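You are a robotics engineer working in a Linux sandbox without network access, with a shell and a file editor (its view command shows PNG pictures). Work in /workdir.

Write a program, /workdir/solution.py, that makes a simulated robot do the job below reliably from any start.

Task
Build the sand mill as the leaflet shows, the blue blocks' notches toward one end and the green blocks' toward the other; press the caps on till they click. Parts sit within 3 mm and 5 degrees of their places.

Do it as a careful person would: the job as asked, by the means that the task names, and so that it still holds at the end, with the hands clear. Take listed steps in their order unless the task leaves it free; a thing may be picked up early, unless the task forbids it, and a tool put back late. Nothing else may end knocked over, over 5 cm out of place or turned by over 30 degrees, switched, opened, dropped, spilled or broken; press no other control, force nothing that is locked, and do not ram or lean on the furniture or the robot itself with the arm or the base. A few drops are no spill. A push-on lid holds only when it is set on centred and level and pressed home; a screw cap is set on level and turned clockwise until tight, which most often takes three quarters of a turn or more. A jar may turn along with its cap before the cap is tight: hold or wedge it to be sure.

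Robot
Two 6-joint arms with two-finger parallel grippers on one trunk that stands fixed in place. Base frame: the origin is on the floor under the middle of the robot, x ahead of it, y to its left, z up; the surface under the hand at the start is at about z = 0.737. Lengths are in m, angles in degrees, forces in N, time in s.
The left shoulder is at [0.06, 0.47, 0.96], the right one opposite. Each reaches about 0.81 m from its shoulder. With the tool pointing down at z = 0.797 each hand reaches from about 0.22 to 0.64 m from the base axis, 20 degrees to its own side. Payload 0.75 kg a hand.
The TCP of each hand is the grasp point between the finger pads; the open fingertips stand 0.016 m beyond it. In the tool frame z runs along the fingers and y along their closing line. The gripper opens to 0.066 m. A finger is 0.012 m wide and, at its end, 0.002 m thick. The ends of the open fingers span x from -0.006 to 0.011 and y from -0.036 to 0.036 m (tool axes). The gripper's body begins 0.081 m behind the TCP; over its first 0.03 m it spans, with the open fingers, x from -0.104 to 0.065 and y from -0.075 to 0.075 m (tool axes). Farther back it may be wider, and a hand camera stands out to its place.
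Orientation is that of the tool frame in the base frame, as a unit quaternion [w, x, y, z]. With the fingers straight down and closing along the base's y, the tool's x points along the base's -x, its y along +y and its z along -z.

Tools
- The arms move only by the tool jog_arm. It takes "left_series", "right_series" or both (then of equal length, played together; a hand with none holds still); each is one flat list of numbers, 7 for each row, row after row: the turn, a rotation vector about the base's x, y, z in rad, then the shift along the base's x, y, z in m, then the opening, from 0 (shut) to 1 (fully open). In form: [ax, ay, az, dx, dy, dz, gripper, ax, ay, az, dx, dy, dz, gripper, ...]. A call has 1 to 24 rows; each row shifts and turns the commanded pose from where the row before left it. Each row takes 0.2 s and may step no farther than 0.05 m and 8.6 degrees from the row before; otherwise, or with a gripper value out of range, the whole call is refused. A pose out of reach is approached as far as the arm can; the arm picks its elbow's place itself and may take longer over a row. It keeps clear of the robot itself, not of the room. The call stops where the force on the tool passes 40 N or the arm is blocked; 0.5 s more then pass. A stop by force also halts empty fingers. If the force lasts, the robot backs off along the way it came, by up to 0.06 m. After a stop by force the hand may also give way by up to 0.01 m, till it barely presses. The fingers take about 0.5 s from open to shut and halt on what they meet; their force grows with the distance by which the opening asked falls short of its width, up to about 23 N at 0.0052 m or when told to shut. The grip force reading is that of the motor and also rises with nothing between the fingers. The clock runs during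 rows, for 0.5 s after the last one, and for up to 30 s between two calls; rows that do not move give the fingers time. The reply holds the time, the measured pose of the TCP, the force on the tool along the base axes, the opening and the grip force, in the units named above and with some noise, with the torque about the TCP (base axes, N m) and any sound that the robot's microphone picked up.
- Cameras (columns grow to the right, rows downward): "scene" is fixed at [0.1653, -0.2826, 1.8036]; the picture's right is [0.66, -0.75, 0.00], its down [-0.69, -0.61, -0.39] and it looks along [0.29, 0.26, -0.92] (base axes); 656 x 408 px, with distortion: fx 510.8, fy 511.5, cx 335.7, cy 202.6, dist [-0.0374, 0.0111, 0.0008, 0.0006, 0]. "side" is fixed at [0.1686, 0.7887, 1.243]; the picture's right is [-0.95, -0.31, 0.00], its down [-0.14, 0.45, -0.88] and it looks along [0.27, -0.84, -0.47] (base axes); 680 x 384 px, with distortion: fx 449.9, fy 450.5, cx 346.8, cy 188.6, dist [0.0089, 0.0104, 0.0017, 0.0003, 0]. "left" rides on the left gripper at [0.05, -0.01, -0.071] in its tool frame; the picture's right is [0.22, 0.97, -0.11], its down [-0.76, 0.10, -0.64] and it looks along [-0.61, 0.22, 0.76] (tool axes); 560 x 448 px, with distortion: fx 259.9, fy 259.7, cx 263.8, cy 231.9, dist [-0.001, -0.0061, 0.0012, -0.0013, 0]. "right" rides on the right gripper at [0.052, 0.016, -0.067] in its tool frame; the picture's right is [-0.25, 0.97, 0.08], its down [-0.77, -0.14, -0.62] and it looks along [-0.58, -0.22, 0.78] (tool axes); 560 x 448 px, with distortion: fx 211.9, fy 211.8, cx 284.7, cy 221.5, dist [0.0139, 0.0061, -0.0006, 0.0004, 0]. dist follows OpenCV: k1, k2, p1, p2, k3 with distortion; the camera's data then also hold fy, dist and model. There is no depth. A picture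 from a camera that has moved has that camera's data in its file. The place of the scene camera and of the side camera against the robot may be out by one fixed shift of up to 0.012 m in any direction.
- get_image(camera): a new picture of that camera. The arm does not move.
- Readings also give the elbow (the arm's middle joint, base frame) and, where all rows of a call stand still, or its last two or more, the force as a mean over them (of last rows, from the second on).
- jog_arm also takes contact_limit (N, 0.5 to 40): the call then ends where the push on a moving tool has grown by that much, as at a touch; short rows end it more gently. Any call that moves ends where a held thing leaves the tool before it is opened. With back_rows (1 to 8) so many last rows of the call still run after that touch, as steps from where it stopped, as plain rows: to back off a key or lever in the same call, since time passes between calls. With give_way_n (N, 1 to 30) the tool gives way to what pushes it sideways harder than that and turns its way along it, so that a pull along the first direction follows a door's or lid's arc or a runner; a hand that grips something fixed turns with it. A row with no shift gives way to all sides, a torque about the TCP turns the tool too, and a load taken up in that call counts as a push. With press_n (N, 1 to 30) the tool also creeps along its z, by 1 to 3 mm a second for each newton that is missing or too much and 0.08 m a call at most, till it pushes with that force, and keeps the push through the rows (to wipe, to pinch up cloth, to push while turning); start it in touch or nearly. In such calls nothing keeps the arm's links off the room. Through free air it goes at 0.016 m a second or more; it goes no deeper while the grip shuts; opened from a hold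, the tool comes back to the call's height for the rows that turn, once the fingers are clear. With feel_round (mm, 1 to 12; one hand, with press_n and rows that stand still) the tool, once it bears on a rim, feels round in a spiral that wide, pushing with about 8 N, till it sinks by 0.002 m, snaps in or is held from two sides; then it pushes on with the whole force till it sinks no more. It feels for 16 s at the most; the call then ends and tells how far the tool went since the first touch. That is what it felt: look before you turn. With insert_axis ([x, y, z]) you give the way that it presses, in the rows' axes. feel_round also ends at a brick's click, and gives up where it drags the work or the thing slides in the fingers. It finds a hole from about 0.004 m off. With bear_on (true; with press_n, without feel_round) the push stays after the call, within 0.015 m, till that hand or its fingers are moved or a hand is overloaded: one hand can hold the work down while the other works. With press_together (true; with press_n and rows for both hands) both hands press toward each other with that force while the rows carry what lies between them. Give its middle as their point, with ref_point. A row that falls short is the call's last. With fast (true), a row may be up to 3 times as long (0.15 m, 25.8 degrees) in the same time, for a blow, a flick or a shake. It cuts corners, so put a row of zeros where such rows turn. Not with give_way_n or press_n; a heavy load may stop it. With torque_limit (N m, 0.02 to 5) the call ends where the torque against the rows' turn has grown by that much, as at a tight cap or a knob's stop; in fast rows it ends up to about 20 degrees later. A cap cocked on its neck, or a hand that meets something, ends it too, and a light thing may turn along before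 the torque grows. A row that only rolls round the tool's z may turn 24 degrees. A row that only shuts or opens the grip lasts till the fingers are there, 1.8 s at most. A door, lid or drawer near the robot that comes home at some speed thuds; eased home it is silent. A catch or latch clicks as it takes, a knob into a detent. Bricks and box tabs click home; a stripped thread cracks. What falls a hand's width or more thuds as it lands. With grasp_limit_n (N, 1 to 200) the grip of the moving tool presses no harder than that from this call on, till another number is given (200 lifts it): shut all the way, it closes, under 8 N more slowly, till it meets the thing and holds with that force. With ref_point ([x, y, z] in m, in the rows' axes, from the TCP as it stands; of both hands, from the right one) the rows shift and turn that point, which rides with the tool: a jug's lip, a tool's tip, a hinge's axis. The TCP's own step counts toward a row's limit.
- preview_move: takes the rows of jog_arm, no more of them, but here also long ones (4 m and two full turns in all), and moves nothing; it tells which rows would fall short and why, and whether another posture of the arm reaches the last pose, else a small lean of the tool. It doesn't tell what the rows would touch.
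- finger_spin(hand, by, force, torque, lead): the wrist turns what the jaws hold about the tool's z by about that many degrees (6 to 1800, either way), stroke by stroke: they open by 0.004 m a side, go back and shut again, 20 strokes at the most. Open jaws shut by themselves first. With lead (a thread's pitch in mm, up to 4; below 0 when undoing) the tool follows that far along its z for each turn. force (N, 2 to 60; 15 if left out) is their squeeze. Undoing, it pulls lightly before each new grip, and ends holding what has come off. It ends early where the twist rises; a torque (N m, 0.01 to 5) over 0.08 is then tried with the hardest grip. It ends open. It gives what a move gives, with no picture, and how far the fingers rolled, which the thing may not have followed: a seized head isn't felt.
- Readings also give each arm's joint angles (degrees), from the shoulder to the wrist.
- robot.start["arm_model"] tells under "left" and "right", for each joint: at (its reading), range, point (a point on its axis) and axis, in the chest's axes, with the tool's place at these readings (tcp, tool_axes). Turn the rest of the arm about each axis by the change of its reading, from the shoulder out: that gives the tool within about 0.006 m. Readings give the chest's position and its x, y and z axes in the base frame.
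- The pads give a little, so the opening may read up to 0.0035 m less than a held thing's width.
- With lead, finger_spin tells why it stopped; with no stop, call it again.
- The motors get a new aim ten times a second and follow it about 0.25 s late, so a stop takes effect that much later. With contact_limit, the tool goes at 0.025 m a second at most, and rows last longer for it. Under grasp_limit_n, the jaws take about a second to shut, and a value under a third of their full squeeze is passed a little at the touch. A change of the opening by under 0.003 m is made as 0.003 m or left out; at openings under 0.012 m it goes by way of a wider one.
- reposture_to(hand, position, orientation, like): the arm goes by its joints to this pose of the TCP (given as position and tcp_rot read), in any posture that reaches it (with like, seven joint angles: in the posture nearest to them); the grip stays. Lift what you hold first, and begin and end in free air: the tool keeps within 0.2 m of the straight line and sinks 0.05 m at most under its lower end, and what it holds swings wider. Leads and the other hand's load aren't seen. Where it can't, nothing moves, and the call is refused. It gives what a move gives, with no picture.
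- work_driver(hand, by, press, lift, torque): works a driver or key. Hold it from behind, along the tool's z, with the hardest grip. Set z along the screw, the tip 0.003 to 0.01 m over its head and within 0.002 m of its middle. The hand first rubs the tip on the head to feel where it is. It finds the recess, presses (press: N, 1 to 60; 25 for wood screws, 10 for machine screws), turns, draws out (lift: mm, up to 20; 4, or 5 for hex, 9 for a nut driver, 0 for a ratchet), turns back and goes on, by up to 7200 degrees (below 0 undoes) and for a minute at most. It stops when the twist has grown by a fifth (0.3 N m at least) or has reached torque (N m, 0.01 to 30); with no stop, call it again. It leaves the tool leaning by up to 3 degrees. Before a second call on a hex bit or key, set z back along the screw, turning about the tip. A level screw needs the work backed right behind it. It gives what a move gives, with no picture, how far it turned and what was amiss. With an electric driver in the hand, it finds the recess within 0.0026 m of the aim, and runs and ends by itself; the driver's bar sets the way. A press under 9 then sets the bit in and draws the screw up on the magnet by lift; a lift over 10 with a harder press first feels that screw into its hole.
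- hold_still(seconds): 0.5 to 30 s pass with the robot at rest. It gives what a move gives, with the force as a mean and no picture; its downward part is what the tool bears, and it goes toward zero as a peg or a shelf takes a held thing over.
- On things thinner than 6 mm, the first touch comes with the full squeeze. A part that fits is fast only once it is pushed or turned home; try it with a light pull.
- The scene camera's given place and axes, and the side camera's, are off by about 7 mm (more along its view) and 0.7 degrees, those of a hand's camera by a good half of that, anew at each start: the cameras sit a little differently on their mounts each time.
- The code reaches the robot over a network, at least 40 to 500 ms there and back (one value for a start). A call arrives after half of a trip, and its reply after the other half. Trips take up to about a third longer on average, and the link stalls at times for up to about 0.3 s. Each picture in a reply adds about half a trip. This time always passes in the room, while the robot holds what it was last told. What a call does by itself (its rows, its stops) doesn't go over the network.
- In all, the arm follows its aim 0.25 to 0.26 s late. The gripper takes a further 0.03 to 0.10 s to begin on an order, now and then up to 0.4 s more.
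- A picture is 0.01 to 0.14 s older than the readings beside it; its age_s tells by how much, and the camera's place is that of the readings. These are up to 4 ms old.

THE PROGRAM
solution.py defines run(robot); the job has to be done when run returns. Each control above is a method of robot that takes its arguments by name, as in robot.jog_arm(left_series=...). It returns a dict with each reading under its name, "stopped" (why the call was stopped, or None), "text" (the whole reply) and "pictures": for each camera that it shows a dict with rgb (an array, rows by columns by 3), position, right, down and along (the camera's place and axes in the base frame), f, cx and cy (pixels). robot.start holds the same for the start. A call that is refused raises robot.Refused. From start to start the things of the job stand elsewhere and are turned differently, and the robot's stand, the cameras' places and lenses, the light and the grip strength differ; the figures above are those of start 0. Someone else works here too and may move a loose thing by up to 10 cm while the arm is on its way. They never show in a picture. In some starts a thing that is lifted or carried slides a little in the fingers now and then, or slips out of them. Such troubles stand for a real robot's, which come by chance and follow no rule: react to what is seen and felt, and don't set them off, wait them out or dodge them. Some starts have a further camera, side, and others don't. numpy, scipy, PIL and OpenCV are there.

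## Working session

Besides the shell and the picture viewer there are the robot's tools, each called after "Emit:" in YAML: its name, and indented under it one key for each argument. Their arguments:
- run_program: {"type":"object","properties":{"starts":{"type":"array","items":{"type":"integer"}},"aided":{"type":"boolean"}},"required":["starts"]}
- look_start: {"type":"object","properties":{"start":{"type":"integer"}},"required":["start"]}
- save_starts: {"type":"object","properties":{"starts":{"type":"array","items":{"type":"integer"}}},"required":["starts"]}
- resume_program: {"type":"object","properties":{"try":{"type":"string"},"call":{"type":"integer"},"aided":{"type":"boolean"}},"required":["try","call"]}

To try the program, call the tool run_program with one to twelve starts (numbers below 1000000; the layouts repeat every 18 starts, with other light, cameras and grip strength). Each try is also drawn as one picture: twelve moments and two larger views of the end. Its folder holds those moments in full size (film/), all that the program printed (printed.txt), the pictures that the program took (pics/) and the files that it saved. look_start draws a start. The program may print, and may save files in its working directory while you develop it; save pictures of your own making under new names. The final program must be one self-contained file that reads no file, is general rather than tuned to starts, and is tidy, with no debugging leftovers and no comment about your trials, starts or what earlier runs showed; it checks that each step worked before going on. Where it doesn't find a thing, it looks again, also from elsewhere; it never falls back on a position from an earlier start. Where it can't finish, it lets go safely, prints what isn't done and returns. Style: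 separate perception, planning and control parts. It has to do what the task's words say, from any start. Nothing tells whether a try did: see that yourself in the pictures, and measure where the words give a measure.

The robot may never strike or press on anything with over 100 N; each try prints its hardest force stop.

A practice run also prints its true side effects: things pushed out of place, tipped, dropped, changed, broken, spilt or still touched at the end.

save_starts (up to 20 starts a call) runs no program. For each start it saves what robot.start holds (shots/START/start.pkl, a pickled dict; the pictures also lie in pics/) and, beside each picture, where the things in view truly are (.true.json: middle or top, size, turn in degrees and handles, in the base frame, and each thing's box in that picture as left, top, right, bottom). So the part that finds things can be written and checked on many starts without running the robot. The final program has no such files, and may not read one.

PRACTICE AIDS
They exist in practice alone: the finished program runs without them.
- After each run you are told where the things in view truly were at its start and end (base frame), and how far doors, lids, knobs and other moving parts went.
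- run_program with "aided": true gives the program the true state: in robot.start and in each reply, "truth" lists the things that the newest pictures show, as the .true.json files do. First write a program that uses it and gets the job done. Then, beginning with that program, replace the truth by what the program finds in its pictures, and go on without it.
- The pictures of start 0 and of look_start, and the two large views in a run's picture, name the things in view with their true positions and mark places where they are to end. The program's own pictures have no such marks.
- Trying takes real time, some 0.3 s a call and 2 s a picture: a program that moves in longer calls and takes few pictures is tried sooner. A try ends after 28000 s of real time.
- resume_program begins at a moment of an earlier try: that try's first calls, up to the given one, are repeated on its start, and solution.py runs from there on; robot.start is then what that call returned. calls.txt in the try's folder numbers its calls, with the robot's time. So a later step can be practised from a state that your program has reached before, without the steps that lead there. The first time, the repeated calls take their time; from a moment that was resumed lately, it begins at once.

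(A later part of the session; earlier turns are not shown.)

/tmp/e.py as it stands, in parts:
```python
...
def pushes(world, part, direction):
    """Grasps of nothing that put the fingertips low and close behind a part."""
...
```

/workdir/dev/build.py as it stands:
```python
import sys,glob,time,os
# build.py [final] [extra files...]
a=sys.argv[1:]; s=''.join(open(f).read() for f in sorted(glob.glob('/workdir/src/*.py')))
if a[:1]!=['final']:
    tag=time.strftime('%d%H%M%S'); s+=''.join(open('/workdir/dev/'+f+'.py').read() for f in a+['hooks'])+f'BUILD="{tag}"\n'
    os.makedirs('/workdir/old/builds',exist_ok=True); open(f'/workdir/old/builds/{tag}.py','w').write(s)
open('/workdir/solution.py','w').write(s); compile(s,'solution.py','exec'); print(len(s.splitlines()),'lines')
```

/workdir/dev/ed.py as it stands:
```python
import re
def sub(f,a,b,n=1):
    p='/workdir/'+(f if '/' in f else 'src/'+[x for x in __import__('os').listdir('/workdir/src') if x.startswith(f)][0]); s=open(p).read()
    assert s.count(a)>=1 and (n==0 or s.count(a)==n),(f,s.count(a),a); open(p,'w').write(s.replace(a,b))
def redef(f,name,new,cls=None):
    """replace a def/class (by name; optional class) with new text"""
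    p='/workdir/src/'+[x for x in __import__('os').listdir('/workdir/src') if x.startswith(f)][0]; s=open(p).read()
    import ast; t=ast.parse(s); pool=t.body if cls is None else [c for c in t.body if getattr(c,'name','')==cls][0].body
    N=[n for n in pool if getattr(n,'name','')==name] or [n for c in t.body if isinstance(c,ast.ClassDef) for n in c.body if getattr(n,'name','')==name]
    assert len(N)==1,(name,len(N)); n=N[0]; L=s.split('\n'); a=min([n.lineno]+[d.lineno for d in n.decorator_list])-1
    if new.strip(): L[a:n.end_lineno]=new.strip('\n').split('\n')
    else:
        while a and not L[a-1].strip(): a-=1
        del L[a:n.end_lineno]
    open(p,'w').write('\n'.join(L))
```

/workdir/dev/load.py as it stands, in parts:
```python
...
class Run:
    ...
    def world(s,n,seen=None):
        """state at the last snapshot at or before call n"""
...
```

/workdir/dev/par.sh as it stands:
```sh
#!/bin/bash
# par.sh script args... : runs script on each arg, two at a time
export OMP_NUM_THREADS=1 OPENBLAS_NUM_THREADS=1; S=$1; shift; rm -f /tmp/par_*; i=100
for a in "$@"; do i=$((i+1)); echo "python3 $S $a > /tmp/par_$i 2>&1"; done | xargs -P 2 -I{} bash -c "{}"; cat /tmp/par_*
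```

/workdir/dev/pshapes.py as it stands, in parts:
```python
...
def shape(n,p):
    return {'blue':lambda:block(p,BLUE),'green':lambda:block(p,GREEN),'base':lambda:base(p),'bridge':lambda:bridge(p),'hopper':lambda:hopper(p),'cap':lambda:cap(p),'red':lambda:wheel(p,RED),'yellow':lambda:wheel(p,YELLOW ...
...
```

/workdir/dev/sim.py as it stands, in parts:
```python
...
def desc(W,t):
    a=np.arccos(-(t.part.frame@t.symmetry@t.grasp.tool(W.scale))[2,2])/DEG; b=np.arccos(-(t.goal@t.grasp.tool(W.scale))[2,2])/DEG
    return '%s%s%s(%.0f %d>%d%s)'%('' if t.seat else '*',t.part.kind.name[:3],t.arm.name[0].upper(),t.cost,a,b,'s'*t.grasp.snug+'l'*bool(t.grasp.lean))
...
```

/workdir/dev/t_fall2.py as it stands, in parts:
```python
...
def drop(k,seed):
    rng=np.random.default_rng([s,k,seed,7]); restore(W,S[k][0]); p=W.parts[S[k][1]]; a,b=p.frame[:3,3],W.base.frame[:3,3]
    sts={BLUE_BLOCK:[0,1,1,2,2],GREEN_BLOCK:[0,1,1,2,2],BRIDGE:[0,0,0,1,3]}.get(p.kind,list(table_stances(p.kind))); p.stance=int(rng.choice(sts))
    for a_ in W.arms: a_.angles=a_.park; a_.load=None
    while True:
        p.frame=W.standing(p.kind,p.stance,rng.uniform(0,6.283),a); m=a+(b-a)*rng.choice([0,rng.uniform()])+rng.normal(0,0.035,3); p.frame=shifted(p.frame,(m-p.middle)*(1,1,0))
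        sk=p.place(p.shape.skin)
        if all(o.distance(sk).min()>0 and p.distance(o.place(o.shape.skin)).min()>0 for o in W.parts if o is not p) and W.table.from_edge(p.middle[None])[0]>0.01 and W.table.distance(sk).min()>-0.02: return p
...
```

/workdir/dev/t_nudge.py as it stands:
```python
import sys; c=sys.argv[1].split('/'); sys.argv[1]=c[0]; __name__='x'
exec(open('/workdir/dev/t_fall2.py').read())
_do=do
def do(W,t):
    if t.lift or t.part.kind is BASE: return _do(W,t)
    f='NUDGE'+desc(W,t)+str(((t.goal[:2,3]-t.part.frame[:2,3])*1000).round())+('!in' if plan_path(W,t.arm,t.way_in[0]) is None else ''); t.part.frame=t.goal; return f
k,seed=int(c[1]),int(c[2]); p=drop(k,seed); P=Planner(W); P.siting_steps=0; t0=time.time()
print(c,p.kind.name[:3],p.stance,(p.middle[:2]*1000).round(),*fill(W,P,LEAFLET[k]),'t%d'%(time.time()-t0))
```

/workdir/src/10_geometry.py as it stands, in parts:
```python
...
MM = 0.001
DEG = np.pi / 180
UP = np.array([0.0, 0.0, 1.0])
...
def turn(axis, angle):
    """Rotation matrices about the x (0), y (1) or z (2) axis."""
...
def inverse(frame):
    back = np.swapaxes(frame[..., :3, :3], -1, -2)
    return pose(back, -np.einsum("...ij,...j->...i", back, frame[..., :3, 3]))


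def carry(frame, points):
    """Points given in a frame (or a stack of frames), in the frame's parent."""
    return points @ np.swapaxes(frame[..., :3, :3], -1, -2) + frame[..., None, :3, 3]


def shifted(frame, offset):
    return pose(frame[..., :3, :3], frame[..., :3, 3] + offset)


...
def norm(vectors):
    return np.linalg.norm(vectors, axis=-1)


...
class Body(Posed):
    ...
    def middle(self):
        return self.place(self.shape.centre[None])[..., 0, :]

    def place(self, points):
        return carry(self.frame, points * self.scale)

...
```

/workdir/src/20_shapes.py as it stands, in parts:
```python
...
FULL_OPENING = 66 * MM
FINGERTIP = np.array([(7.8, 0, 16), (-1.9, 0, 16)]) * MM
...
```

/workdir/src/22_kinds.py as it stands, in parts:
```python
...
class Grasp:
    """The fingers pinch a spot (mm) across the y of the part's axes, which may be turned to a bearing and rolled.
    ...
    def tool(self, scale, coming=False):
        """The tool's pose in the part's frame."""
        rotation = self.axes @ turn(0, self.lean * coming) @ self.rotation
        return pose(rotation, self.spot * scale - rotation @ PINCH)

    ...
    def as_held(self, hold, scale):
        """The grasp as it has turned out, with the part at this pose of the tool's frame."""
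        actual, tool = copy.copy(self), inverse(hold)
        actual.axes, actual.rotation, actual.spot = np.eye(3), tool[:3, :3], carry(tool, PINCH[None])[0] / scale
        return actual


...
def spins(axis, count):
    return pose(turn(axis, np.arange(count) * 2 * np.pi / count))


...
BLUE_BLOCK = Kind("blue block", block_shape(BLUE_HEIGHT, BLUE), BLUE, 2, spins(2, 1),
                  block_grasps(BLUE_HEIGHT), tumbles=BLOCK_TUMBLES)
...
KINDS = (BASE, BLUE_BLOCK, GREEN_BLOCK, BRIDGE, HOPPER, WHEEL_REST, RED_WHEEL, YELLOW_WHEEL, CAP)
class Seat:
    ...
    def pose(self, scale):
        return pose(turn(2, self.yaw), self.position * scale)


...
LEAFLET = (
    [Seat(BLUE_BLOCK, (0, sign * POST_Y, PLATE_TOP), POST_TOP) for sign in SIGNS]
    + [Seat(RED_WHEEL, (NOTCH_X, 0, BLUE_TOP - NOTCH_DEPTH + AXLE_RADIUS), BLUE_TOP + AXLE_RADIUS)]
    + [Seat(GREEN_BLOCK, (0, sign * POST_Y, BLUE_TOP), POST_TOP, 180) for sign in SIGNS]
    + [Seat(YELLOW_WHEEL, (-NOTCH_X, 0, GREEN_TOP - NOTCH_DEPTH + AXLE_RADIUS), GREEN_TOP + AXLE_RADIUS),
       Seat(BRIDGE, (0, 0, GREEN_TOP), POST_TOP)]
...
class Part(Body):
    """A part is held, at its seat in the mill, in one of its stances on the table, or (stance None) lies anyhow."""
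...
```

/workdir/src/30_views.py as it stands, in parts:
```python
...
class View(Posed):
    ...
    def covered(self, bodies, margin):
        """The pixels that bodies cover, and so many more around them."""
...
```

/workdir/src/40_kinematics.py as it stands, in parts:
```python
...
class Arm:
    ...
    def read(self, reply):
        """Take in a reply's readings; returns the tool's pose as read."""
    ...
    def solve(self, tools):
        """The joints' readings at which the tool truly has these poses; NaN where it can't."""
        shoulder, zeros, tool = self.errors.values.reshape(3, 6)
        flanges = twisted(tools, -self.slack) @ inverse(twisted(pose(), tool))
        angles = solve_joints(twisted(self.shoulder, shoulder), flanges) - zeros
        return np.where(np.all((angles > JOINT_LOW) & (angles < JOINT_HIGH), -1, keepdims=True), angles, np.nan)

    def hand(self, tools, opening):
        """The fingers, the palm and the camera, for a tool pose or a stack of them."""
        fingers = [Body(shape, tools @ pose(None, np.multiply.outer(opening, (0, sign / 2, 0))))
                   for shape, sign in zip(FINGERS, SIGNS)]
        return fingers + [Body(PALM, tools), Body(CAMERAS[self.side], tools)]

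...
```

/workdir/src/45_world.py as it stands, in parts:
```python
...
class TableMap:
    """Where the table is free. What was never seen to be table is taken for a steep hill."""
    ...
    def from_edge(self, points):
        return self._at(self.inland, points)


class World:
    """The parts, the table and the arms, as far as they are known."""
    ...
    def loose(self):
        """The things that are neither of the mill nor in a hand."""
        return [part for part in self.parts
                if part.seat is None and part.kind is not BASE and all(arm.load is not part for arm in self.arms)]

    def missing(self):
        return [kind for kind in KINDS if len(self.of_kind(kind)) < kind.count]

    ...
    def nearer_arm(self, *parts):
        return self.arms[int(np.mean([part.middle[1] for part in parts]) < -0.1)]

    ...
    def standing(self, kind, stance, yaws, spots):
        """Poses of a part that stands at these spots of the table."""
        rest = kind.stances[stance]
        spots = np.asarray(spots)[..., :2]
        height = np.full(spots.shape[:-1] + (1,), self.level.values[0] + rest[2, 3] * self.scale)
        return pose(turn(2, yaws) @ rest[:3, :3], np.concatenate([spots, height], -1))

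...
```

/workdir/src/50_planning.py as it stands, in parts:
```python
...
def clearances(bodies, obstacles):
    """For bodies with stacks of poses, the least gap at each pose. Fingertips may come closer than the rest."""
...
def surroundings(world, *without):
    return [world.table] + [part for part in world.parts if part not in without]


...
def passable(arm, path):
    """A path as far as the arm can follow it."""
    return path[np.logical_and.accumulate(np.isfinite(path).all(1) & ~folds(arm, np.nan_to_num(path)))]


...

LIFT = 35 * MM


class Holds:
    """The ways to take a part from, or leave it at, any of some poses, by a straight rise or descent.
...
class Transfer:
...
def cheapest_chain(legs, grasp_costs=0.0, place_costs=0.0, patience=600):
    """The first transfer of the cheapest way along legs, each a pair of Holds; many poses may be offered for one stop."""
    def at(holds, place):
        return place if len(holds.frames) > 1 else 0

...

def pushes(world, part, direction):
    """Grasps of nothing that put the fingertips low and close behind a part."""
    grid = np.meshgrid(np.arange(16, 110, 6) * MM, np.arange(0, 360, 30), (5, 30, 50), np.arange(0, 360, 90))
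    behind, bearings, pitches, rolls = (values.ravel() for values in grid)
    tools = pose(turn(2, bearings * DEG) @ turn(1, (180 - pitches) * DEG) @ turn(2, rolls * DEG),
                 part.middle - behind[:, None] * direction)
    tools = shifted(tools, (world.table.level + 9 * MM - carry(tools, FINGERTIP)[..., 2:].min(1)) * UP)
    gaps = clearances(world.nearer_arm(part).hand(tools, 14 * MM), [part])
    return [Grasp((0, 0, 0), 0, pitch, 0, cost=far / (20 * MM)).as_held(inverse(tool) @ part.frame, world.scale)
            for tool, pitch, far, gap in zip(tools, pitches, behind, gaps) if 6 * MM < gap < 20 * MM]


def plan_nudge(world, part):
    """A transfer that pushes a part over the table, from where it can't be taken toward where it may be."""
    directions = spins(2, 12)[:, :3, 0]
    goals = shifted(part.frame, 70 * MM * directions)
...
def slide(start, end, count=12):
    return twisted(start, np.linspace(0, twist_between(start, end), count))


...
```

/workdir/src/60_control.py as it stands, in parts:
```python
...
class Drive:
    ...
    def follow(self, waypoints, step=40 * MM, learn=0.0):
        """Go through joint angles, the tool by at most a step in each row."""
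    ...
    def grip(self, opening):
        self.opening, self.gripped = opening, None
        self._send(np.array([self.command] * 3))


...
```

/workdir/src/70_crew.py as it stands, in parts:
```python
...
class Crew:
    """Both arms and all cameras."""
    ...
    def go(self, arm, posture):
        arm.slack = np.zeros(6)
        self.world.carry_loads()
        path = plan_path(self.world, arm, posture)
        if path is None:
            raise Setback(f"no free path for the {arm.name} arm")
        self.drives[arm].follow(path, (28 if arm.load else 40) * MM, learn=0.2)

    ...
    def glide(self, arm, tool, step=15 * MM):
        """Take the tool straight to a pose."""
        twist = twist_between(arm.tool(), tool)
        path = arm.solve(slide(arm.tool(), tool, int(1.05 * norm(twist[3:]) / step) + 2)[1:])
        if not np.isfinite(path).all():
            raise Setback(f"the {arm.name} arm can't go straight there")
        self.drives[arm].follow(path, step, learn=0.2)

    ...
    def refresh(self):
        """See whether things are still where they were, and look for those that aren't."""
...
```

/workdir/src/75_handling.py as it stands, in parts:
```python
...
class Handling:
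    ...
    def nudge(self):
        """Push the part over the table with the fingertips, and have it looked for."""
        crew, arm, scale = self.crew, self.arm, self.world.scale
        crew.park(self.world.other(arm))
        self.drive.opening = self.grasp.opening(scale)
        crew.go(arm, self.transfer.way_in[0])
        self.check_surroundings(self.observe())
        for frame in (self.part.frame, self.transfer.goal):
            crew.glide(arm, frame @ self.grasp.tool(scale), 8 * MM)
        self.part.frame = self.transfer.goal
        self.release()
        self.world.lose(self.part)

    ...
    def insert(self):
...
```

```bash
cd /workdir && export OMP_NUM_THREADS=1 OPENBLAS_NUM_THREADS=1 && cat > /tmp/a.py <<'E'
import sys; c=sys.argv[1].split('/'); sys.argv[1]=c[0]; __name__='x'
exec(open('/workdir/dev/t_fall2.py').read())
k,seed=int(c[1]),int(c[2]); part=drop(k,seed); world=W
print(c,part.middle,'x axis',part.frame[:2,0],'z axis',part.frame[:2,2],[(o.kind.name[:3],(o.middle[:2]*1000).round()) for o in W.parts if o is not part and norm(o.middle-part.middle)<0.2])
directions = spins(2, 12)[:, :3, 0]
goals = shifted(part.frame, 70 * MM * directions)
take=Holds(world, part, goals, LIFT, taking=True).least.min((1, 2))
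for index in range(12):
    gaps = clearances([part.at(slide(part.frame, goals[index]))], surroundings(world, part)[1:])
    edges = [world.table.from_edge(part.at(frame).middle) for frame in (part.frame, goals[index])]
    grasps = pushes(world, part, directions[index]); leg=[Holds(world, part, [frame], 0.0, False, grasps) for frame in (part.frame, goals[index])]
    n=[np.isfinite(h.reach).sum() for h in leg],np.isfinite(leg[0].reach+leg[1].reach).sum(),np.isfinite(leg[0].costs+leg[1].costs).sum()
    t=cheapest_chain([leg])
    print(index*30,'take %.0f'%take[index],'gap %d'%(gaps.min()*1000),np.round(edges,2),len(grasps),n,t and desc(W,t))
E
dev/par.sh /tmp/a.py 13/4/2 4/4/0 16/4/2 6/5/2 | sed 's/np.int64//g'
```

```text
['13', '4', '2'] [0.61 0.09 0.74] x axis [ 0.83 -0.56] z axis [0.56 0.83] [('cap', array([449.,  74.]))]
0 take inf gap 50 [0.12 0.06] 298 ([(130), (37)], (37), (36)) *greL(8 50>50)
30 take inf gap 50 [0.12 0.08] 365 ([(99), (48)], (48), (44)) *greL(8 29>29)
60 take inf gap 50 [0.12 0.1 ] 341 ([(42), (45)], (38), (37)) *greL(11 29>29)
90 take inf gap 50 [0.12 0.14] 364 ([(2), (29)], (0), (0)) None
120 take inf gap 50 [0.12 0.17] 278 ([(0), (2)], (0), (0)) None
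150 take inf gap 50 [0.12 0.19] 300 ([(0), (2)], (0), (0)) None
180 take inf gap 19 [0.12 0.19] 297 ([(0), (9)], (0), (0)) None
210 take inf gap 27 [0.12 0.17] 377 ([(0), (29)], (0), (0)) None
240 take inf gap 50 [0.12 0.14] 342 ([(55), (37)], (37), (37)) *greL(10 29>29)
270 take inf gap 50 [0.12 0.11] 368 ([(75), (51)], (51), (48)) *greL(9 29>29)
300 take inf gap 50 [0.12 0.07] 273 ([(107), (24)], (24), (23)) *greL(8 29>29)
330 take inf gap 50 [0.12 0.05] 300 ([(123), (28)], (28), (27)) *greL(8 50>50)
['4', '4', '0'] [0.69 0.2  0.75] x axis [ 0.96 -0.28] z axis [-0.28 -0.96] [('cap', array([560., 343.])), ('cap', array([763., 303.]))]
0 take inf gap 46 [0.13 0.1 ] 316 ([(65), (19)], (19), (18)) *greL(9 50>50)
30 take inf gap 26 [0.13 0.12] 377 ([(62), (28)], (28), (28)) *greL(10 50>50)
60 take inf gap 10 [0.13 0.14] 368 ([(34), (34)], (34), (34)) *greL(11 50>50)
90 take inf gap 11 [0.13 0.18] 399 ([(8), (25)], (0), (0)) None
120 take inf gap 50 [0.13 0.2 ] 360 ([(0), (16)], (0), (0)) None
150 take inf gap 50 [0.13 0.19] 326 ([(0), (5)], (0), (0)) None
180 take inf gap 50 [0.13 0.18] 322 ([(0), (6)], (0), (0)) None
210 take inf gap 50 [0.13 0.14] 374 ([(0), (11)], (0), (0)) None
240 take inf gap 50 [0.13 0.1 ] 366 ([(29), (30)], (17), (17)) *greL(13 50>50)
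270 take inf gap 50 [0.13 0.08] 368 ([(59), (19)], (19), (19)) *greL(12 50>50)
300 take inf gap 50 [0.13 0.05] 360 ([(67), (26)], (26), (26)) *greL(9 50>50)
330 take inf gap 50 [0.13 0.07] 322 ([(82), (20)], (20), (19)) *greL(9 50>50)
['16', '4', '2'] [0.7  0.15 0.75] x axis [0.66 0.75] z axis [ 0.75 -0.66] [('cap', array([686., 276.]))]
0 take inf gap 50 [0.09 0.02] 374 ([(33), (4)], (3), (3)) *greL(12 50>50)
30 take inf gap 50 [0.09 0.03] 300 ([(36), (6)], (6), (6)) *greL(14 50>50)
60 take inf gap 34 [0.09 0.06] 313 ([(0), (0)], (0), (0)) None
90 take inf gap 3 [0.09 0.09] 345 ([(0), (1)], (0), (0)) None
120 take inf gap 0 [0.09 0.13] 360 ([(0), (1)], (0), (0)) None
150 take inf gap 36 [0.09 0.15] 382 ([(0), (0)], (0), (0)) None
180 take inf gap 50 [0.09 0.15] 376 ([(0), (0)], (0), (0)) None
210 take inf gap 50 [0.09 0.11] 307 ([(0), (1)], (0), (0)) None
240 take inf gap 50 [0.09 0.08] 316 ([(2), (2)], (0), (0)) None
270 take inf gap 50 [0.09 0.05] 340 ([(24), (3)], (3), (3)) *greL(15 50>50)
300 take inf gap 50 [0.09 0.05] 354 ([(25), (1)], (0), (0)) None
330 take inf gap 50 [0.09 0.03] 347 ([(28), (1)], (0), (0)) None
['6', '5', '2'] [ 0.24 -0.33  0.77] x axis [ 0.43 -0.9 ] z axis [-0.59 -0.28] [('whe', array([ 321., -298.]))]
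0 take 1 gap -5 [0.04 0.11] 374 ([(82), (165)], (78), (0)) None
30 take 1 gap -5 [0.04 0.1 ] 354 ([(68), (176)], (66), (0)) None
60 take 1 gap -4 [0.04 0.08] 385 ([(123), (196)], (120), (0)) None
90 take 4 gap 3 [0.04 0.04] 343 ([(146), (185)], (143), (15)) *yelR(10 4>4)
120 take 4 gap 3 [0.04 0.01] 351 ([(230), (207)], (200), (4)) *yelR(16 4>4)
150 take 4 gap 3 [0.04 0.  ] 369 ([(298), (222)], (216), (0)) None
180 take 4 gap 3 [0.04 0.  ] 366 ([(326), (222)], (220), (0)) None
210 take 4 gap 3 [0.04 0.  ] 350 ([(296), (219)], (219), (0)) None
240 take 4 gap 3 [0.04 0.02] 363 ([(252), (218)], (215), (0)) None
270 take 4 gap 3 [0.04 0.05] 383 ([(227), (219)], (213), (14)) *yelR(8 4>4)
300 take 1 gap -4 [0.04 0.09] 348 ([(175), (191)], (166), (0)) None
330 take 1 gap -5 [0.04 0.1 ] 352 ([(96), (179)], (92), (0)) None
```

```bash
cd /workdir && export OMP_NUM_THREADS=1 OPENBLAS_NUM_THREADS=1 && cat > /tmp/b.py <<'E'
exec(open('/workdir/dev/sim.py').read())
R=Run('25_140'); W,V,q=R.world(10000)
f=W.standing(BLUE_BLOCK,2,-86*DEG,np.array([0.6568,-0.1271])); p=Part(BLUE_BLOCK,f,W.size,2); p.frame=shifted(f,(np.array([0.6568,-0.1271,0])-p.middle)*(1,1,0)); W.parts.append(p)
part=p; world=W; c=''
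exec('\n'.join(open('/tmp/a.py').read().split('\n')[3:]))
E
python3 /tmp/b.py | sed 's/np.int64//g'; cat dev/drop.py; grep -n "FINGERTIP\|^PINCH\|^FINGERS\|^PALM" src/20_shapes.py; sed -n '/def finger_shape/,/^ROOM/p' src/20_shapes.py
```

```text
 [ 0.66 -0.13  0.75] x axis [ 0.07 -1.  ] z axis [1.   0.07] []
0 take inf gap 50 [0.07 0.01] 366 ([(43), (3)], (3), (3)) *bluR(12 50>50)
30 take inf gap 50 [0.07 0.  ] 383 ([(62), (5)], (5), (5)) *bluR(10 50>50)
60 take inf gap 50 [0.07 0.04] 373 ([(77), (28)], (28), (27)) *bluR(9 50>50)
90 take inf gap 50 [0.07 0.05] 282 ([(52), (27)], (27), (27)) *bluR(10 50>50)
120 take inf gap 50 [0.07 0.09] 324 ([(1), (16)], (1), (0)) None
150 take 10 gap 50 [0.07 0.12] 419 ([(0), (18)], (0), (0)) None
180 take 7 gap 50 [0.07 0.13] 371 ([(0), (28)], (0), (0)) None
210 take 7 gap 50 [0.07 0.12] 380 ([(0), (17)], (0), (0)) None
240 take 11 gap 50 [0.07 0.09] 372 ([(0), (0)], (0), (0)) None
270 take inf gap 50 [0.07 0.04] 287 ([(0), (3)], (0), (0)) None
300 take inf gap 50 [0.07 0.03] 320 ([(11), (23)], (11), (11)) *bluR(13 50>50)
330 take inf gap 50 [0.07 0.03] 401 ([(37), (14)], (14), (14)) *bluR(11 50>50)


# ---- practice harness: let parts fall on the way ----
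_follow=Drive.follow; _RNG=[]; _DROPPED={}
def _drop_follow(d,waypoints,step=40*MM,learn=0.0):
    a=d.arm
    if not _RNG and CREW.world.table: _RNG.append(np.random.default_rng(int(CREW.world.scale*1e6)))
    if a.load and step>20*MM and _DROPPED.get(a.load.kind,0)<1 and _RNG[0].uniform()<(0.55 if a.load.kind.count==1 else 0.3):
        q=a.angles+(waypoints[0]-a.angles)*_RNG[0].uniform(0.15,0.7); _DROPPED[a.load.kind]=1
        _follow(d,[q],step); log('=== DROP',a.load.kind.name,'from height %d'%(1000*(a.load.at(a.tool()@a.hold).place(a.load.shape.corners)[:,2].min()-CREW.world.table.level)))
        d.grip(min(a.opening+8*MM,FULL_OPENING)); raise Setback('dropped')
    _follow(d,waypoints,step,learn)
Drive.follow=_drop_follow
94:FINGERS = [finger_shape(sign) for sign in SIGNS]
95:PALM = Shape([
105:FINGERTIP = np.array([(7.8, 0, 16), (-1.9, 0, 16)]) * MM
106:PINCH = np.array([3, 0, 10]) * MM
def finger_shape(sign):
    """In the tool's frame, when shut."""
    def piece(outline, outer, paint):
        return Solid([(x, sign * y, z) for x, z in outline for y in (0.1 * (15 - z), outer(z))], paint)

    return Shape([
        piece([(7.8, 16.05), (-1.9, 16.05), (18.3, -36), (-20.8, -36)], lambda z: 2.47 + 0.433 * (15 - z), BLACK),
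        piece([(18, -36), (26, -46), (26, -54), (17, -81), (-22, -81), (-28, -52), (-21, -36)],
              lambda z: 24.6 if z > -40 else 28, OTHER)], 5 * MM)


def camera_shape(side):
    """A hand's camera on its stalk, in the tool's frame."""
    ball = 8.5 * unit(np.array([corner for corner in itertools.product((-1, 0, 1), repeat=3) if any(corner)]))
    return Shape([Solid(np.vstack([ball + (53.5, -16 * side, -76), ball + (22, -3 * side, -98)]), OTHER)], 5 * MM)


WORK_SPACE = Shape([box((-135, 135), (-80, 80), (0, 20), OTHER)])
TOWER = Shape([box((-62.5, 62.5), (-48, 48), (0, POST_TOP), OTHER)])
ROOM = Shape([lathe([(50, -35), (50, 35)], OTHER)])
```

```bash
cd /workdir && cat > /tmp/e.py <<'E'
import sys; sys.path.insert(0,'dev')
from ed import *
redef('50','pushes','''def pushes(world, part, direction):
    """Grasps of nothing from which the fingertips, sunk a little, take a part along: behind it, or else on its top."""
    heights = world.table.level + 2 * SINK, part.place(part.shape.corners)[:, 2].max() + SINK / 3
    grid = np.meshgrid(np.arange(-24, 110, 8) * MM, heights, np.arange(0, 360, 30), (5, 30, 50), np.arange(0, 360, 90))
    behind, high, bearings, pitches, rolls = (values.ravel() for values in grid)
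    tools = pose(turn(2, bearings * DEG) @ turn(1, (180 - pitches) * DEG) @ turn(2, rolls * DEG))
    tips = carry(tools, FINGERTIP)
    spots = part.middle - np.outer(behind, direction) - tips.mean(1)
    tools = shifted(tools, np.column_stack([spots[:, :2], high - tips[..., 2].min(1)]))
    before, after = (clearances(world.nearer_arm(part).hand(shifted(tools, offset), 14 * MM)[:2], [part])
                     for offset in (0 * UP, 2 * SINK * direction - SINK * UP))
    costs = abs(behind) / (20 * MM) + 5 * (high == heights[1])
    return [Grasp((0, 0, 0), 0, pitches[each], 0, cost=costs[each]).as_held(inverse(tools[each]) @ part.frame, world.scale)
            for each in np.flatnonzero((before > 6 * MM) & (after < 0))]
''')
sub('50','LIFT = 35 * MM\n','LIFT, SINK = 35 * MM, 9 * MM\n')
sub('75','''        for frame in (self.part.frame, self.transfer.goal):
            crew.glide(arm, frame @ self.grasp.tool(scale), 8 * MM)
''','''        start, end = np.array([self.part.frame, self.transfer.goal]) @ self.grasp.tool(scale)
        crew.glide(arm, start, 8 * MM)
        self.drive.follow(passable(arm, arm.solve(np.array([*shifted(slide(start, end), -SINK * UP), end]))), 5 * MM)
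''')
E
python3 /tmp/e.py && export OMP_NUM_THREADS=1 OPENBLAS_NUM_THREADS=1 && time python3 /tmp/b.py | sed 's/np.int64//g'; dev/par.sh dev/t_nudge.py $(grep 'FAIL' out/fall2.txt | cut -d' ' -f1) | cut -c1-250; python3 dev/build.py; sed -n 186,192p runs/025_start140/calls.txt | cut -c1-100
```

```text
 [ 0.66 -0.13  0.75] x axis [ 0.07 -1.  ] z axis [1.   0.07] []
0 take inf gap 50 [0.07 0.01] 1459 ([(158), (27)], (21), (21)) *bluR(9 50>50)
30 take inf gap 50 [0.07 0.  ] 1556 ([(201), (29)], (24), (24)) *bluR(8 50>50)
60 take inf gap 50 [0.07 0.04] 1890 ([(271), (89)], (86), (85)) *bluR(7 50>50)
90 take inf gap 50 [0.07 0.05] 1941 ([(229), (125)], (118), (118)) *bluR(8 50>50)
120 take inf gap 50 [0.07 0.09] 1944 ([(126), (133)], (116), (92)) *bluR(10 50>50)
150 take 10 gap 50 [0.07 0.12] 1604 ([(71), (184)], (61), (61)) *bluR(9 29>29)
180 take 7 gap 50 [0.07 0.13] 1454 ([(42), (209)], (37), (36)) *bluR(9 29>29)
210 take 7 gap 50 [0.07 0.12] 1557 ([(42), (268)], (37), (37)) *bluR(9 50>50)
240 take 11 gap 50 [0.07 0.09] 1899 ([(54), (221)], (51), (48)) *bluR(8 50>50)
270 take inf gap 50 [0.07 0.04] 1946 ([(80), (174)], (66), (66)) *bluR(9 50>50)
300 take inf gap 50 [0.07 0.03] 1953 ([(140), (143)], (127), (121)) *bluR(10 50>50)
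330 take inf gap 50 [0.07 0.03] 1609 ([(154), (67)], (60), (60)) *bluR(8 50>50)
['1', '1', '2'] blu 1 [234. 122.] NUDGE*bluL(4 4>4)[ 0. 70.] *greL(2 0>0)s0 NUDGE*bluL(3 29>29)[70.  0.] *bluL(17 0>0)s1 bluL(16 32>57s) t25
['1', '5', '1'] yel 2 [ 308. -473.] *hopR(4 0>0)s0 NUDGE*yelR(4 4>4)[ 61. -35.] yelR(3 43>4) t35
['4', '4', '0'] gre 1 [694. 195.] NUDGE*greL(8 50>50)[-61.  35.] NUDGE*greL(6 29>29)[-61.  35.] *greL(29 17>17s)s1 greL(15 45>44s) t16
['4', '5', '2'] yel 2 [ 491. -146.] NUDGE*yelR(5 4>4)[ 61. -35.] *briR(3 0>0)s0 NUDGE*yelR(4 29>29)[  0. -70.] yelR(3 46>10) t39
['4', '11', '2'] hop 2 [ 571. -504.] NUDGE*hopR(3 4>4)[-70.   0.] *hopR(9 29>60)s3 *hopR(5 0>0)s3 hopR(7 45>52) t8
['6', '4', '0'] gre 2 [594. 152.] NUDGE*greL(7 29>29)[-61.  35.] *greL(24 18>18s)s2 greL(14 31>58s) t9
['6', '5', '2'] yel 2 [ 241. -333.] NUDGE*yelR(5 4>4)[  0. -70.] NUDGE*yelR(5 4>4)[ 35. -61.] NUDGE*yelR(5 29>29)[70.  0.] yelR(1 45>1) t30
['10', '4', '0'] gre 1 [273. 122.] NUDGE*greL(3 4>4)[ 0. 70.] greL(17 32>57s) t10
['11', '4', '1'] gre 1 [275. 105.] NUDGE*greL(5 4>4)[ 0. 70.] NUDGE*greL(5 4>4)[35. 61.] *greL(25 17>17s)s1 greL(18 58>31s) t15
['13', '4', '2'] gre 2 [614.  88.] NUDGE*greL(8 50>50)[-61.  35.] NUDGE*greL(6 29>29)[-61.  35.] *greL(26 19>70s)s0 greL(2 48>48) t13
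['15', '5', '0'] yel 2 [ 287. -211.] NUDGE*yelR(5 4>4)[-35.  61.] yelR(3 48>17) t20
['16', '4', '2'] gre 1 [697. 145.] NUDGE*greL(11 50>50)[-61.  35.] *capL(7 34>34)s0 NUDGE*greL(7 29>29)[-61.  35.] *greL(25 17>17s)s1 *greL(22 19>70s)s0 greL(2 30>30) t25
2647 lines
186 316.5 s reposture_to
187 316.6 s get_image
188 320.6 s jog_arm
189 321.4 s reposture_to
190 336.9 s get_image
191 337.0 s get_image
192 337.4 s get_image
real	0m9.067s
user	0m8.467s
sys	0m0.373s
```

Emit:
resume_program:
  try: "025_start140"
  call: 189
  aided: true

```text
start 140: the program crashed; ended at 321 s after 0 calls; force stops 0; side effects: none; picture: runs/026_start140/film.png
truly, at the start (base frame, m): mill base middle [0.391, -0.145, 0.836], turned -69.0 degrees; blue side block middle [0.224, 0.081, 0.763], turned -85.0 degrees; blue side block middle [0.587, 0.006, 0.763], turned -95.0 degrees; green side block middle [0.388, 0.148, 0.776], turned 104.0 degrees; green side block middle [0.607, 0.194, 0.776], turned 99.0 degrees; red paddle wheel middle [0.33, -0.34, 0.79], turned 83.0 degrees; yellow paddle wheel middle [0.318, -0.44, 0.79], turned 83.0 degrees; mill bridge middle [0.507, -0.418, 0.754], turned -68.0 degrees; sand hopper middle [0.596, -0.563, 0.765], turned 35.0 degrees; post cap middle [0.44, 0.259, 0.745], turned -35.0 degrees; post cap middle [0.387, 0.25, 0.745], turned -115.0 degrees; post cap middle [0.354, 0.096, 0.745], turned 38.0 degrees; post cap middle [0.633, 0.304, 0.745], turned -76.0 degrees; wheel rest middle [0.325, -0.387, 0.766], turned -97.0 degrees
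truly, at the end (base frame, m): mill base middle [0.333, -0.081, 0.836], turned -90.0 degrees; blue side block middle [0.37, -0.081, 0.779], turned 90.0 degrees; blue side block middle [0.652, -0.125, 0.746], turned -86.0 degrees; green side block middle [0.388, 0.148, 0.776], turned 104.0 degrees; green side block middle [0.607, 0.194, 0.776], turned 99.0 degrees; red paddle wheel middle [0.33, -0.34, 0.79], turned 83.0 degrees; yellow paddle wheel middle [0.318, -0.44, 0.79], turned 83.0 degrees; mill bridge middle [0.507, -0.418, 0.754], turned -68.0 degrees; sand hopper middle [0.596, -0.563, 0.765], turned 35.0 degrees; post cap middle [0.44, 0.259, 0.745], turned -35.0 degrees; post cap middle [0.387, 0.25, 0.745], turned -115.0 degrees; post cap middle [0.354, 0.096, 0.745], turned 38.0 degrees; post cap middle [0.633, 0.304, 0.745], turned -76.0 degrees; wheel rest middle [0.325, -0.387, 0.766], turned -97.0 degrees
truly, parts that move: sand pail handle turns from 93 (shut) to -93 (open) degrees: 93 at the start, 93 to 93 on the way, 93 at the end
ame in HANDS]
                 ~~~^^^^^^^^^^^^^
  File "solution.py", line 900, in __init__
    self.lens = View(start["pictures"][name])
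                     ~~~~~~~~~~~~~~~~~^^^^^^
KeyError: 'left'

Traceback (most recent call last):
  File "solution.py", line 2642, in run
    T=CREW.world.table
      ^^^^
NameError: name 'CREW' is not defined. Did you mean: 'Crew'?
```

```bash
cd /workdir && cat > dev/resume.py <<'E'


# ---- practice harness: go on from a recorded state (out/resume.txt: folder, call of the snapshot) ----
import pickle as _pk
_D,_N=open('/workdir/out/resume.txt').read().split(); _D='/workdir/runs/'+_D
_ORIG=_pk.load(open(_D+'/rec.pkl','rb'))[0]; _winit=World.__init__
World.__init__=lambda W,start:_winit(W,{**start,'pictures':_ORIG['pictures']})
def _restore(crew):
    W=crew.world; snaps,table=_pk.load(open(_D+'/snaps.pkl','rb')); q=[q for q in snaps if q['n']<=int(_N)][-1]
    W.size.values=q['size']; W.level.values=q['level']; W.fixed_cameras=q['fixed']; W.table=TableMap.__new__(TableMap); W.table.__dict__=table
    for k,f,st,se in q['parts']:
        p=Part(KINDS[k],f,W.size,st); p.seat=None if se is None else LEAFLET[se]; p.fast|=bool(p.seat); W.parts.append(p)
    for a,x in zip(W.arms,q['arms']):
        a.errors.values=x['errors']; a.mount=x['mount']; a.lens.frame=a.mount; a.lens.clear=1-a.lens.covered(a.hand(pose(),FULL_OPENING)[:2],5)
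    W.last_seen=dict.fromkeys(W.missing())
Crew.survey=_restore
E
echo "025_start140 171" > out/resume.txt; python3 dev/build.py resume
```

```text
2663 lines
```

Emit:
resume_program:
  try: "025_start140"
  call: 189
  aided: true

```text
start 140: the program ran to its end; ended at 5219 s after 2196 calls; force stops 0; side effects: none; picture: runs/027_start140/film.png
truly, at the start (base frame, m): mill base middle [0.391, -0.145, 0.836], turned -69.0 degrees; blue side block middle [0.224, 0.081, 0.763], turned -85.0 degrees; blue side block middle [0.587, 0.006, 0.763], turned -95.0 degrees; green side block middle [0.388, 0.148, 0.776], turned 104.0 degrees; green side block middle [0.607, 0.194, 0.776], turned 99.0 degrees; red paddle wheel middle [0.33, -0.34, 0.79], turned 83.0 degrees; yellow paddle wheel middle [0.318, -0.44, 0.79], turned 83.0 degrees; mill bridge middle [0.507, -0.418, 0.754], turned -68.0 degrees; sand hopper middle [0.596, -0.563, 0.765], turned 35.0 degrees; post cap middle [0.44, 0.259, 0.745], turned -35.0 degrees; post cap middle [0.387, 0.25, 0.745], turned -115.0 degrees; post cap middle [0.354, 0.096, 0.745], turned 38.0 degrees; post cap middle [0.633, 0.304, 0.745], turned -76.0 degrees; wheel rest middle [0.325, -0.387, 0.766], turned -97.0 degrees
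truly, at the end (base frame, m): mill base middle [0.332, -0.08, 0.836], turned -91.0 degrees; blue side block middle [0.37, -0.081, 0.779], turned 89.0 degrees; blue side block middle [0.294, -0.08, 0.779], turned 90.0 degrees; green side block middle [0.295, -0.08, 0.847], turned 90.0 degrees; green side block middle [0.369, -0.08, 0.847], turned 89.0 degrees; red paddle wheel middle [0.334, -0.064, 0.798], turned -90.0 degrees; yellow paddle wheel middle [0.333, -0.097, 0.88], turned 89.0 degrees; mill bridge middle [0.333, -0.08, 0.907], turned -91.0 degrees; sand hopper middle [0.333, -0.079, 0.947], turned -91.0 degrees; post cap middle [0.294, -0.128, 0.936], turned -13.0 degrees; post cap middle [0.37, -0.033, 0.936], turned 10.0 degrees; post cap middle [0.369, -0.129, 0.936], turned -39.0 degrees; post cap middle [0.295, -0.032, 0.936], turned -145.0 degrees; wheel rest middle [0.325, -0.388, 0.766], turned -97.0 degrees
truly, parts that move: sand pail handle turns from 93 (shut) to -93 (open) degrees: 93 at the start, 93 to 93 on the way, 93 at the end
The sand mill is built.
cpu 1200 pics 643 calls 2196 setbacks 0
```

```bash
cd /workdir && grep  "TRANSFER\|SETBACK\|found" runs/027_start140/log.txt | cut -c1-200 | sed 's/TRUE.*0),//' | awk 'NR<9 || (NR>70 && NR<100)'; grep -c TRANSFER runs/027_start140/log.txt; sed -n 3,14p runs/027_start140/log.txt | cut -c1-200
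```

```text
  15 347 found True 2 [656.4 -127.9 746.2] e[4.4 -2.9 0.2]-0.4  ([0.652, -0.125, 0.746], -86.0, 90)]
  15 347 TRANSFER blue block right table cost 8.6 from [629.5 -129.6] to [568.9 -164.6] spot [3.7 -20.2 23.5] tilt 50 lean 0
  45 424 found True 2 [656.1 -128. 746.2] e[4.1 -3. 0.2]-0.4  ([0.652, -0.125, 0.746], -86.0, 90)]
  45 424 TRANSFER blue block right table cost 8.6 from [629.2 -129.7] to [568.6 -164.7] spot [3.7 -20.2 23.5] tilt 50 lean 0
  75 500 found True 2 [656.1 -127.9 746.2] e[5.1 -1.9 0.2]-0.6  ([0.651, -0.126, 0.746], -86.0, 90)]
  75 500 TRANSFER blue block right table cost 8.6 from [629.1 -129.5] to [568.5 -164.5] spot [3.7 -20.2 23.6] tilt 50 lean 0
 105 576 found True 2 [656.1 -127.9 746.2] e[5.1 -2.9 0.2]-0.5  ([0.651, -0.125, 0.746], -86.0, 90)]
 105 576 TRANSFER blue block right table cost 8.6 from [629.1 -129.6] to [568.5 -164.6] spot [3.7 -20.2 23.5] tilt 50 lean 0
1065 2967 found True 2 [651.7 -131.4 746.2] e[4.7 -2.4 0.2]-0.1  ([0.647, -0.129, 0.746], -88.0, 90)]
1065 2967 TRANSFER blue block right table cost 8.3 from [624.7 -132.3] to [564. -167.3] spot [3.8 -20.2 23.7] tilt 50 lean 0
1095 3042 found True 2 [651.6 -131.5 746.2] e[4.6 -2.5 0.2]-0.1  ([0.647, -0.129, 0.746], -88.0, 90)]
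1095 3042 TRANSFER blue block right table cost 8.3 from [624.6 -132.4] to [563.9 -167.4] spot [3.8 -20.2 23.7] tilt 50 lean 0
1125 3116 found True 2 [651.4 -131.9 746.2] e[4.4 -2.9 0.2]-0.2  ([0.647, -0.129, 0.746], -88.0, 90)]
1125 3116 TRANSFER blue block right table cost 8.3 from [624.4 -132.7] to [563.8 -167.7] spot [3.8 -20.2 23.7] tilt 50 lean 0
1155 3191 found True 2 [651.2 -131.9 746.2] e[4.2 -2.9 0.2]-0.2  ([0.647, -0.129, 0.746], -88.0, 90)]
1155 3191 TRANSFER blue block right table cost 8.3 from [624.2 -132.7] to [563.6 -167.7] spot [3.8 -20.2 23.7] tilt 50 lean 0
1185 3266 found True 2 [651.2 -131.9 746.2] e[4.2 -2.9 0.2]-0.2  ([0.647, -0.129, 0.746], -88.0, 90)]
1185 3266 TRANSFER blue block right table cost 8.3 from [624.2 -132.7] to [563.6 -167.7] spot [3.8 -20.2 23.7] tilt 50 lean 0
1215 3341 found True 2 [650.8 -131.9 746.2] e[3.8 -2.9 0.2]-0.2  ([0.647, -0.129, 0.746], -88.0, 90)]
1215 3341 TRANSFER blue block right table cost 8.2 from [623.9 -132.8] to [563.2 -167.8] spot [3.8 -20.2 23.7] tilt 50 lean 0
1245 3416 found True 2 [651.1 -132. 746.2] e[4.1 -3. 0.2]-0.2  ([0.647, -0.129, 0.746], -88.0, 90)]
1245 3416 TRANSFER blue block right table cost 8.3 from [624.1 -132.8] to [563.5 -167.8] spot [3.8 -20.2 23.7] tilt 50 lean 0
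1273 3484 found True 2 [651.7 -131.4 746.2] e[4.7 -2.4 0.2]-0.3  ([0.647, -0.129, 0.746], -88.0, 90)]
1273 3484 TRANSFER blue block right table cost 8.3 from [624.7 -132.2] to [564.1 -167.2] spot [3.8 -20.2 23.7] tilt 50 lean 0
1303 3560 found True 2 [651. -132. 746.2] e[5. -3. 0.2]-0.3  ([0.646, -0.129, 0.746], -88.0, 90)]
1303 3560 TRANSFER blue block right table cost 8.3 from [624. -132.8] to [563.4 -167.8] spot [3.8 -20.2 23.7] tilt 50 lean 0
1331 3628 found True 2 [651.4 -131.8 746.2] e[4.4 -2.8 0.2]-0.4  ([0.647, -0.129, 0.746], -88.0, 90)]
1331 3628 TRANSFER blue block right table cost 8.3 from [624.4 -132.5] to [563.8 -167.5] spot [3.8 -20.2 23.7] tilt 50 lean 0
1361 3701 found True 2 [650.7 -132.1 746.2] e[4.7 -2.1 0.2]-0.5  ([0.646, -0.13, 0.746], -88.0, 90)]
1361 3701 TRANSFER blue block right table cost 8.2 from [623.7 -132.8] to [563.1 -167.8] spot [3.8 -20.2 23.7] tilt 50 lean 0
1391 3775 found True 2 [650.7 -132.1 746.2] e[4.7 -2.1 0.2]-0.4  ([0.646, -0.13, 0.746], -88.0, 90)]
1391 3775 TRANSFER blue block right table cost 8.2 from [623.7 -132.9] to [563.1 -167.9] spot [3.8 -20.2 23.7] tilt 50 lean 0
1419 3842 found True 2 [650.8 -131.9 746.2] e[4.8 -1.9 0.2]-0.6  ([0.646, -0.13, 0.746], -88.0, 90)]
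1419 3842 TRANSFER blue block right table cost 8.2 from [623.8 -132.6] to [563.2 -167.6] spot [3.8 -20.2 23.7] tilt 50 lean 0
1449 3916 found True 2 [650.5 -132.3 746.2] e[4.5 -2.3 0.2]-0.6  ([0.646, -0.13, 0.746], -88.0, 90)]
1449 3916 TRANSFER blue block right table cost 8.2 from [623.5 -133. ] to [562.8 -168. ] spot [3.8 -20.2 23.7] tilt 50 lean 0
1479 3991 found True 2 [650.3 -132.4 746.2] e[4.3 -2.4 0.2]0.4  ([0.646, -0.13, 0.746], -89.0, 90)]
69
   2 0 FIND blue block
  15 347 found True 2 [656.4 -127.9 746.2] e[4.4 -2.9 0.2]-0.4 TRUE [([0.37, -0.081, 0.779], 90.0, 0), ([0.652, -0.125, 0.746], -86.0, 90)]
  15 347 TRANSFER blue block right table cost 8.6 from [629.5 -129.6] to [568.9 -164.6] spot [3.7 -20.2 23.5] tilt 50 lean 0
  18 373 see r blu 97 d[0.1 0. 0.9] e[4.5 -1.9 0.2]-0.3 slack[-0. -0.1 -0.8]
  19 376 glide z776 miss [0.1 0.1 0.3 -0.2 1.2 -2.1] F [-11.9 -4.5 3.6]
  21 383 release
  22 384 grip 14.0 -> 14.1
  25 386 see ss bas 53/69 d[0.1 -0.1 0. ] e[4.3 -1.5 -0.8]-0.5
  25 386 FIND blue block
  45 424 found True 2 [656.1 -128. 746.2] e[4.1 -3. 0.2]-0.4 TRUE [([0.37, -0.081, 0.779], 90.0, 0), ([0.652, -0.125, 0.746], -86.0, 90)]
  45 424 TRANSFER blue block right table cost 8.6 from [629.2 -129.7] to [568.6 -164.7] spot [3.7 -20.2 23.5] tilt 50 lean 0
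  48 449 see r blu 96 d[0.1 0.2 1. ] e[4.3 -2. 0.2]-0.4 slack[-0. -0.1 -1.1]
```

```bash
cd /workdir && cat > dev/exp_nudge.py <<'E'


def build(crew):
    W=crew.world; crew.refresh(); part=[p for p in W.loose() if p.kind is BLUE_BLOCK][0]
    def true():
        o=crew.robot.get_image(camera='right'); return [(t['centre'],t['yaw']) for t in o['truth'] if 'blue' in t['name'] and t['centre'][0]>0.45]
    t=plan_nudge(W,part); arm=t.arm; d=crew.drives[arm]
    start,end=np.array([part.frame,t.goal])@t.grasp.tool(W.scale); print(start[:3,:3].round(2))
    crew.go(arm,t.way_in[0]); first=true()
    for sink,op,roll in ((9,14,0),(16,14,0),(25,14,0),(16,0,0),(16,40,0)):
        d.grip(op*MM); crew.glide(arm,start,8*MM); out=[]
        for f in shifted(slide(start,end,7)[:3],-sink*MM*UP):
            d.follow([arm.solve(f)],4*MM); out+=['z%.1f'%((arm.tool()[2,3]-start[2,3])*1000),np.array(REC.last['right_force'])]
        crew.glide(arm,shifted(arm.tool(),15*MM*UP),8*MM); now=true(); print(sink,op,*out,now)
        crew.glide(arm,shifted(start,15*MM*UP),8*MM)
        if now and first and abs(now[0][0][0]-first[0][0][0])>0.006: break
E
python3 dev/build.py resume exp_nudge
```

```text
2679 lines
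```

Emit:
resume_program:
  try: "025_start140"
  call: 189
  aided: true

```text
start 140: the program ran to its end; ended at 432 s after 60 calls; force stops 0; side effects: none; picture: runs/028_start140/film.png
truly, at the start (base frame, m): mill base middle [0.391, -0.145, 0.836], turned -69.0 degrees; blue side block middle [0.224, 0.081, 0.763], turned -85.0 degrees; blue side block middle [0.587, 0.006, 0.763], turned -95.0 degrees; green side block middle [0.388, 0.148, 0.776], turned 104.0 degrees; green side block middle [0.607, 0.194, 0.776], turned 99.0 degrees; red paddle wheel middle [0.33, -0.34, 0.79], turned 83.0 degrees; yellow paddle wheel middle [0.318, -0.44, 0.79], turned 83.0 degrees; mill bridge middle [0.507, -0.418, 0.754], turned -68.0 degrees; sand hopper middle [0.596, -0.563, 0.765], turned 35.0 degrees; post cap middle [0.44, 0.259, 0.745], turned -35.0 degrees; post cap middle [0.387, 0.25, 0.745], turned -115.0 degrees; post cap middle [0.354, 0.096, 0.745], turned 38.0 degrees; post cap middle [0.633, 0.304, 0.745], turned -76.0 degrees; wheel rest middle [0.325, -0.387, 0.766], turned -97.0 degrees
truly, at the end (base frame, m): mill base middle [0.333, -0.081, 0.836], turned -90.0 degrees; blue side block middle [0.37, -0.081, 0.779], turned 90.0 degrees; blue side block middle [0.652, -0.125, 0.746], turned -86.0 degrees; green side block middle [0.388, 0.148, 0.776], turned 104.0 degrees; green side block middle [0.607, 0.194, 0.776], turned 99.0 degrees; red paddle wheel middle [0.33, -0.34, 0.79], turned 83.0 degrees; yellow paddle wheel middle [0.318, -0.44, 0.79], turned 83.0 degrees; mill bridge middle [0.507, -0.418, 0.754], turned -68.0 degrees; sand hopper middle [0.596, -0.563, 0.765], turned 35.0 degrees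; post cap middle [0.44, 0.259, 0.745], turned -35.0 degrees; post cap middle [0.387, 0.25, 0.745], turned -115.0 degrees; post cap middle [0.354, 0.096, 0.745], turned 38.0 degrees; post cap middle [0.633, 0.304, 0.745], turned -76.0 degrees; wheel rest middle [0.325, -0.387, 0.766], turned -97.0 degrees
truly, parts that move: sand pail handle turns from 93 (shut) to -93 (open) degrees: 93 at the start, 93 to 93 on the way, 93 at the end
[[-0.3 -0.9  0.4]
 [-0.6  0.5  0.7]
 [-0.8  0.  -0.6]]
9 14 z-0.6 [-9.3 -3.4  7.9] z-0.7 [11.2  4.1 -4. ] z-0.7 [10.7  5.2 -4.1] [([0.652, -0.125, 0.746], -86.0)]
16 14 z-0.7 [-7.7 -3.9  9.1] z-0.8 [ 9.8  4.2 -0.9] z-0.7 [10.4  3.7 -2.1] [([0.652, -0.125, 0.746], -86.0)]
25 14 z-1.1 [-5.8 -2.6 13.4] z-1.0 [4.4 2.8 2.6] z-0.9 [4.8 2.7 4. ] [([0.652, -0.125, 0.746], -86.0)]
16 0 z-0.8 [-8.1 -2.4 10. ] z-0.7 [11.6  5.3 -0.4] z-0.8 [10.2  3.7 -0.4] [([0.652, -0.125, 0.746], -86.0)]
16 40 z-0.7 [-7.7 -3.2 11.3] z-0.6 [ 9.6  3.9 -0.5] z-1.1 [10.5  3.6 -0.9] [([0.652, -0.125, 0.746], -86.0)]
Not fitted: blue block, red wheel, green block, green block, yellow wheel, bridge, cap, cap, cap, cap, hopper
cpu 17 pics 12 calls 60 setbacks 0
```

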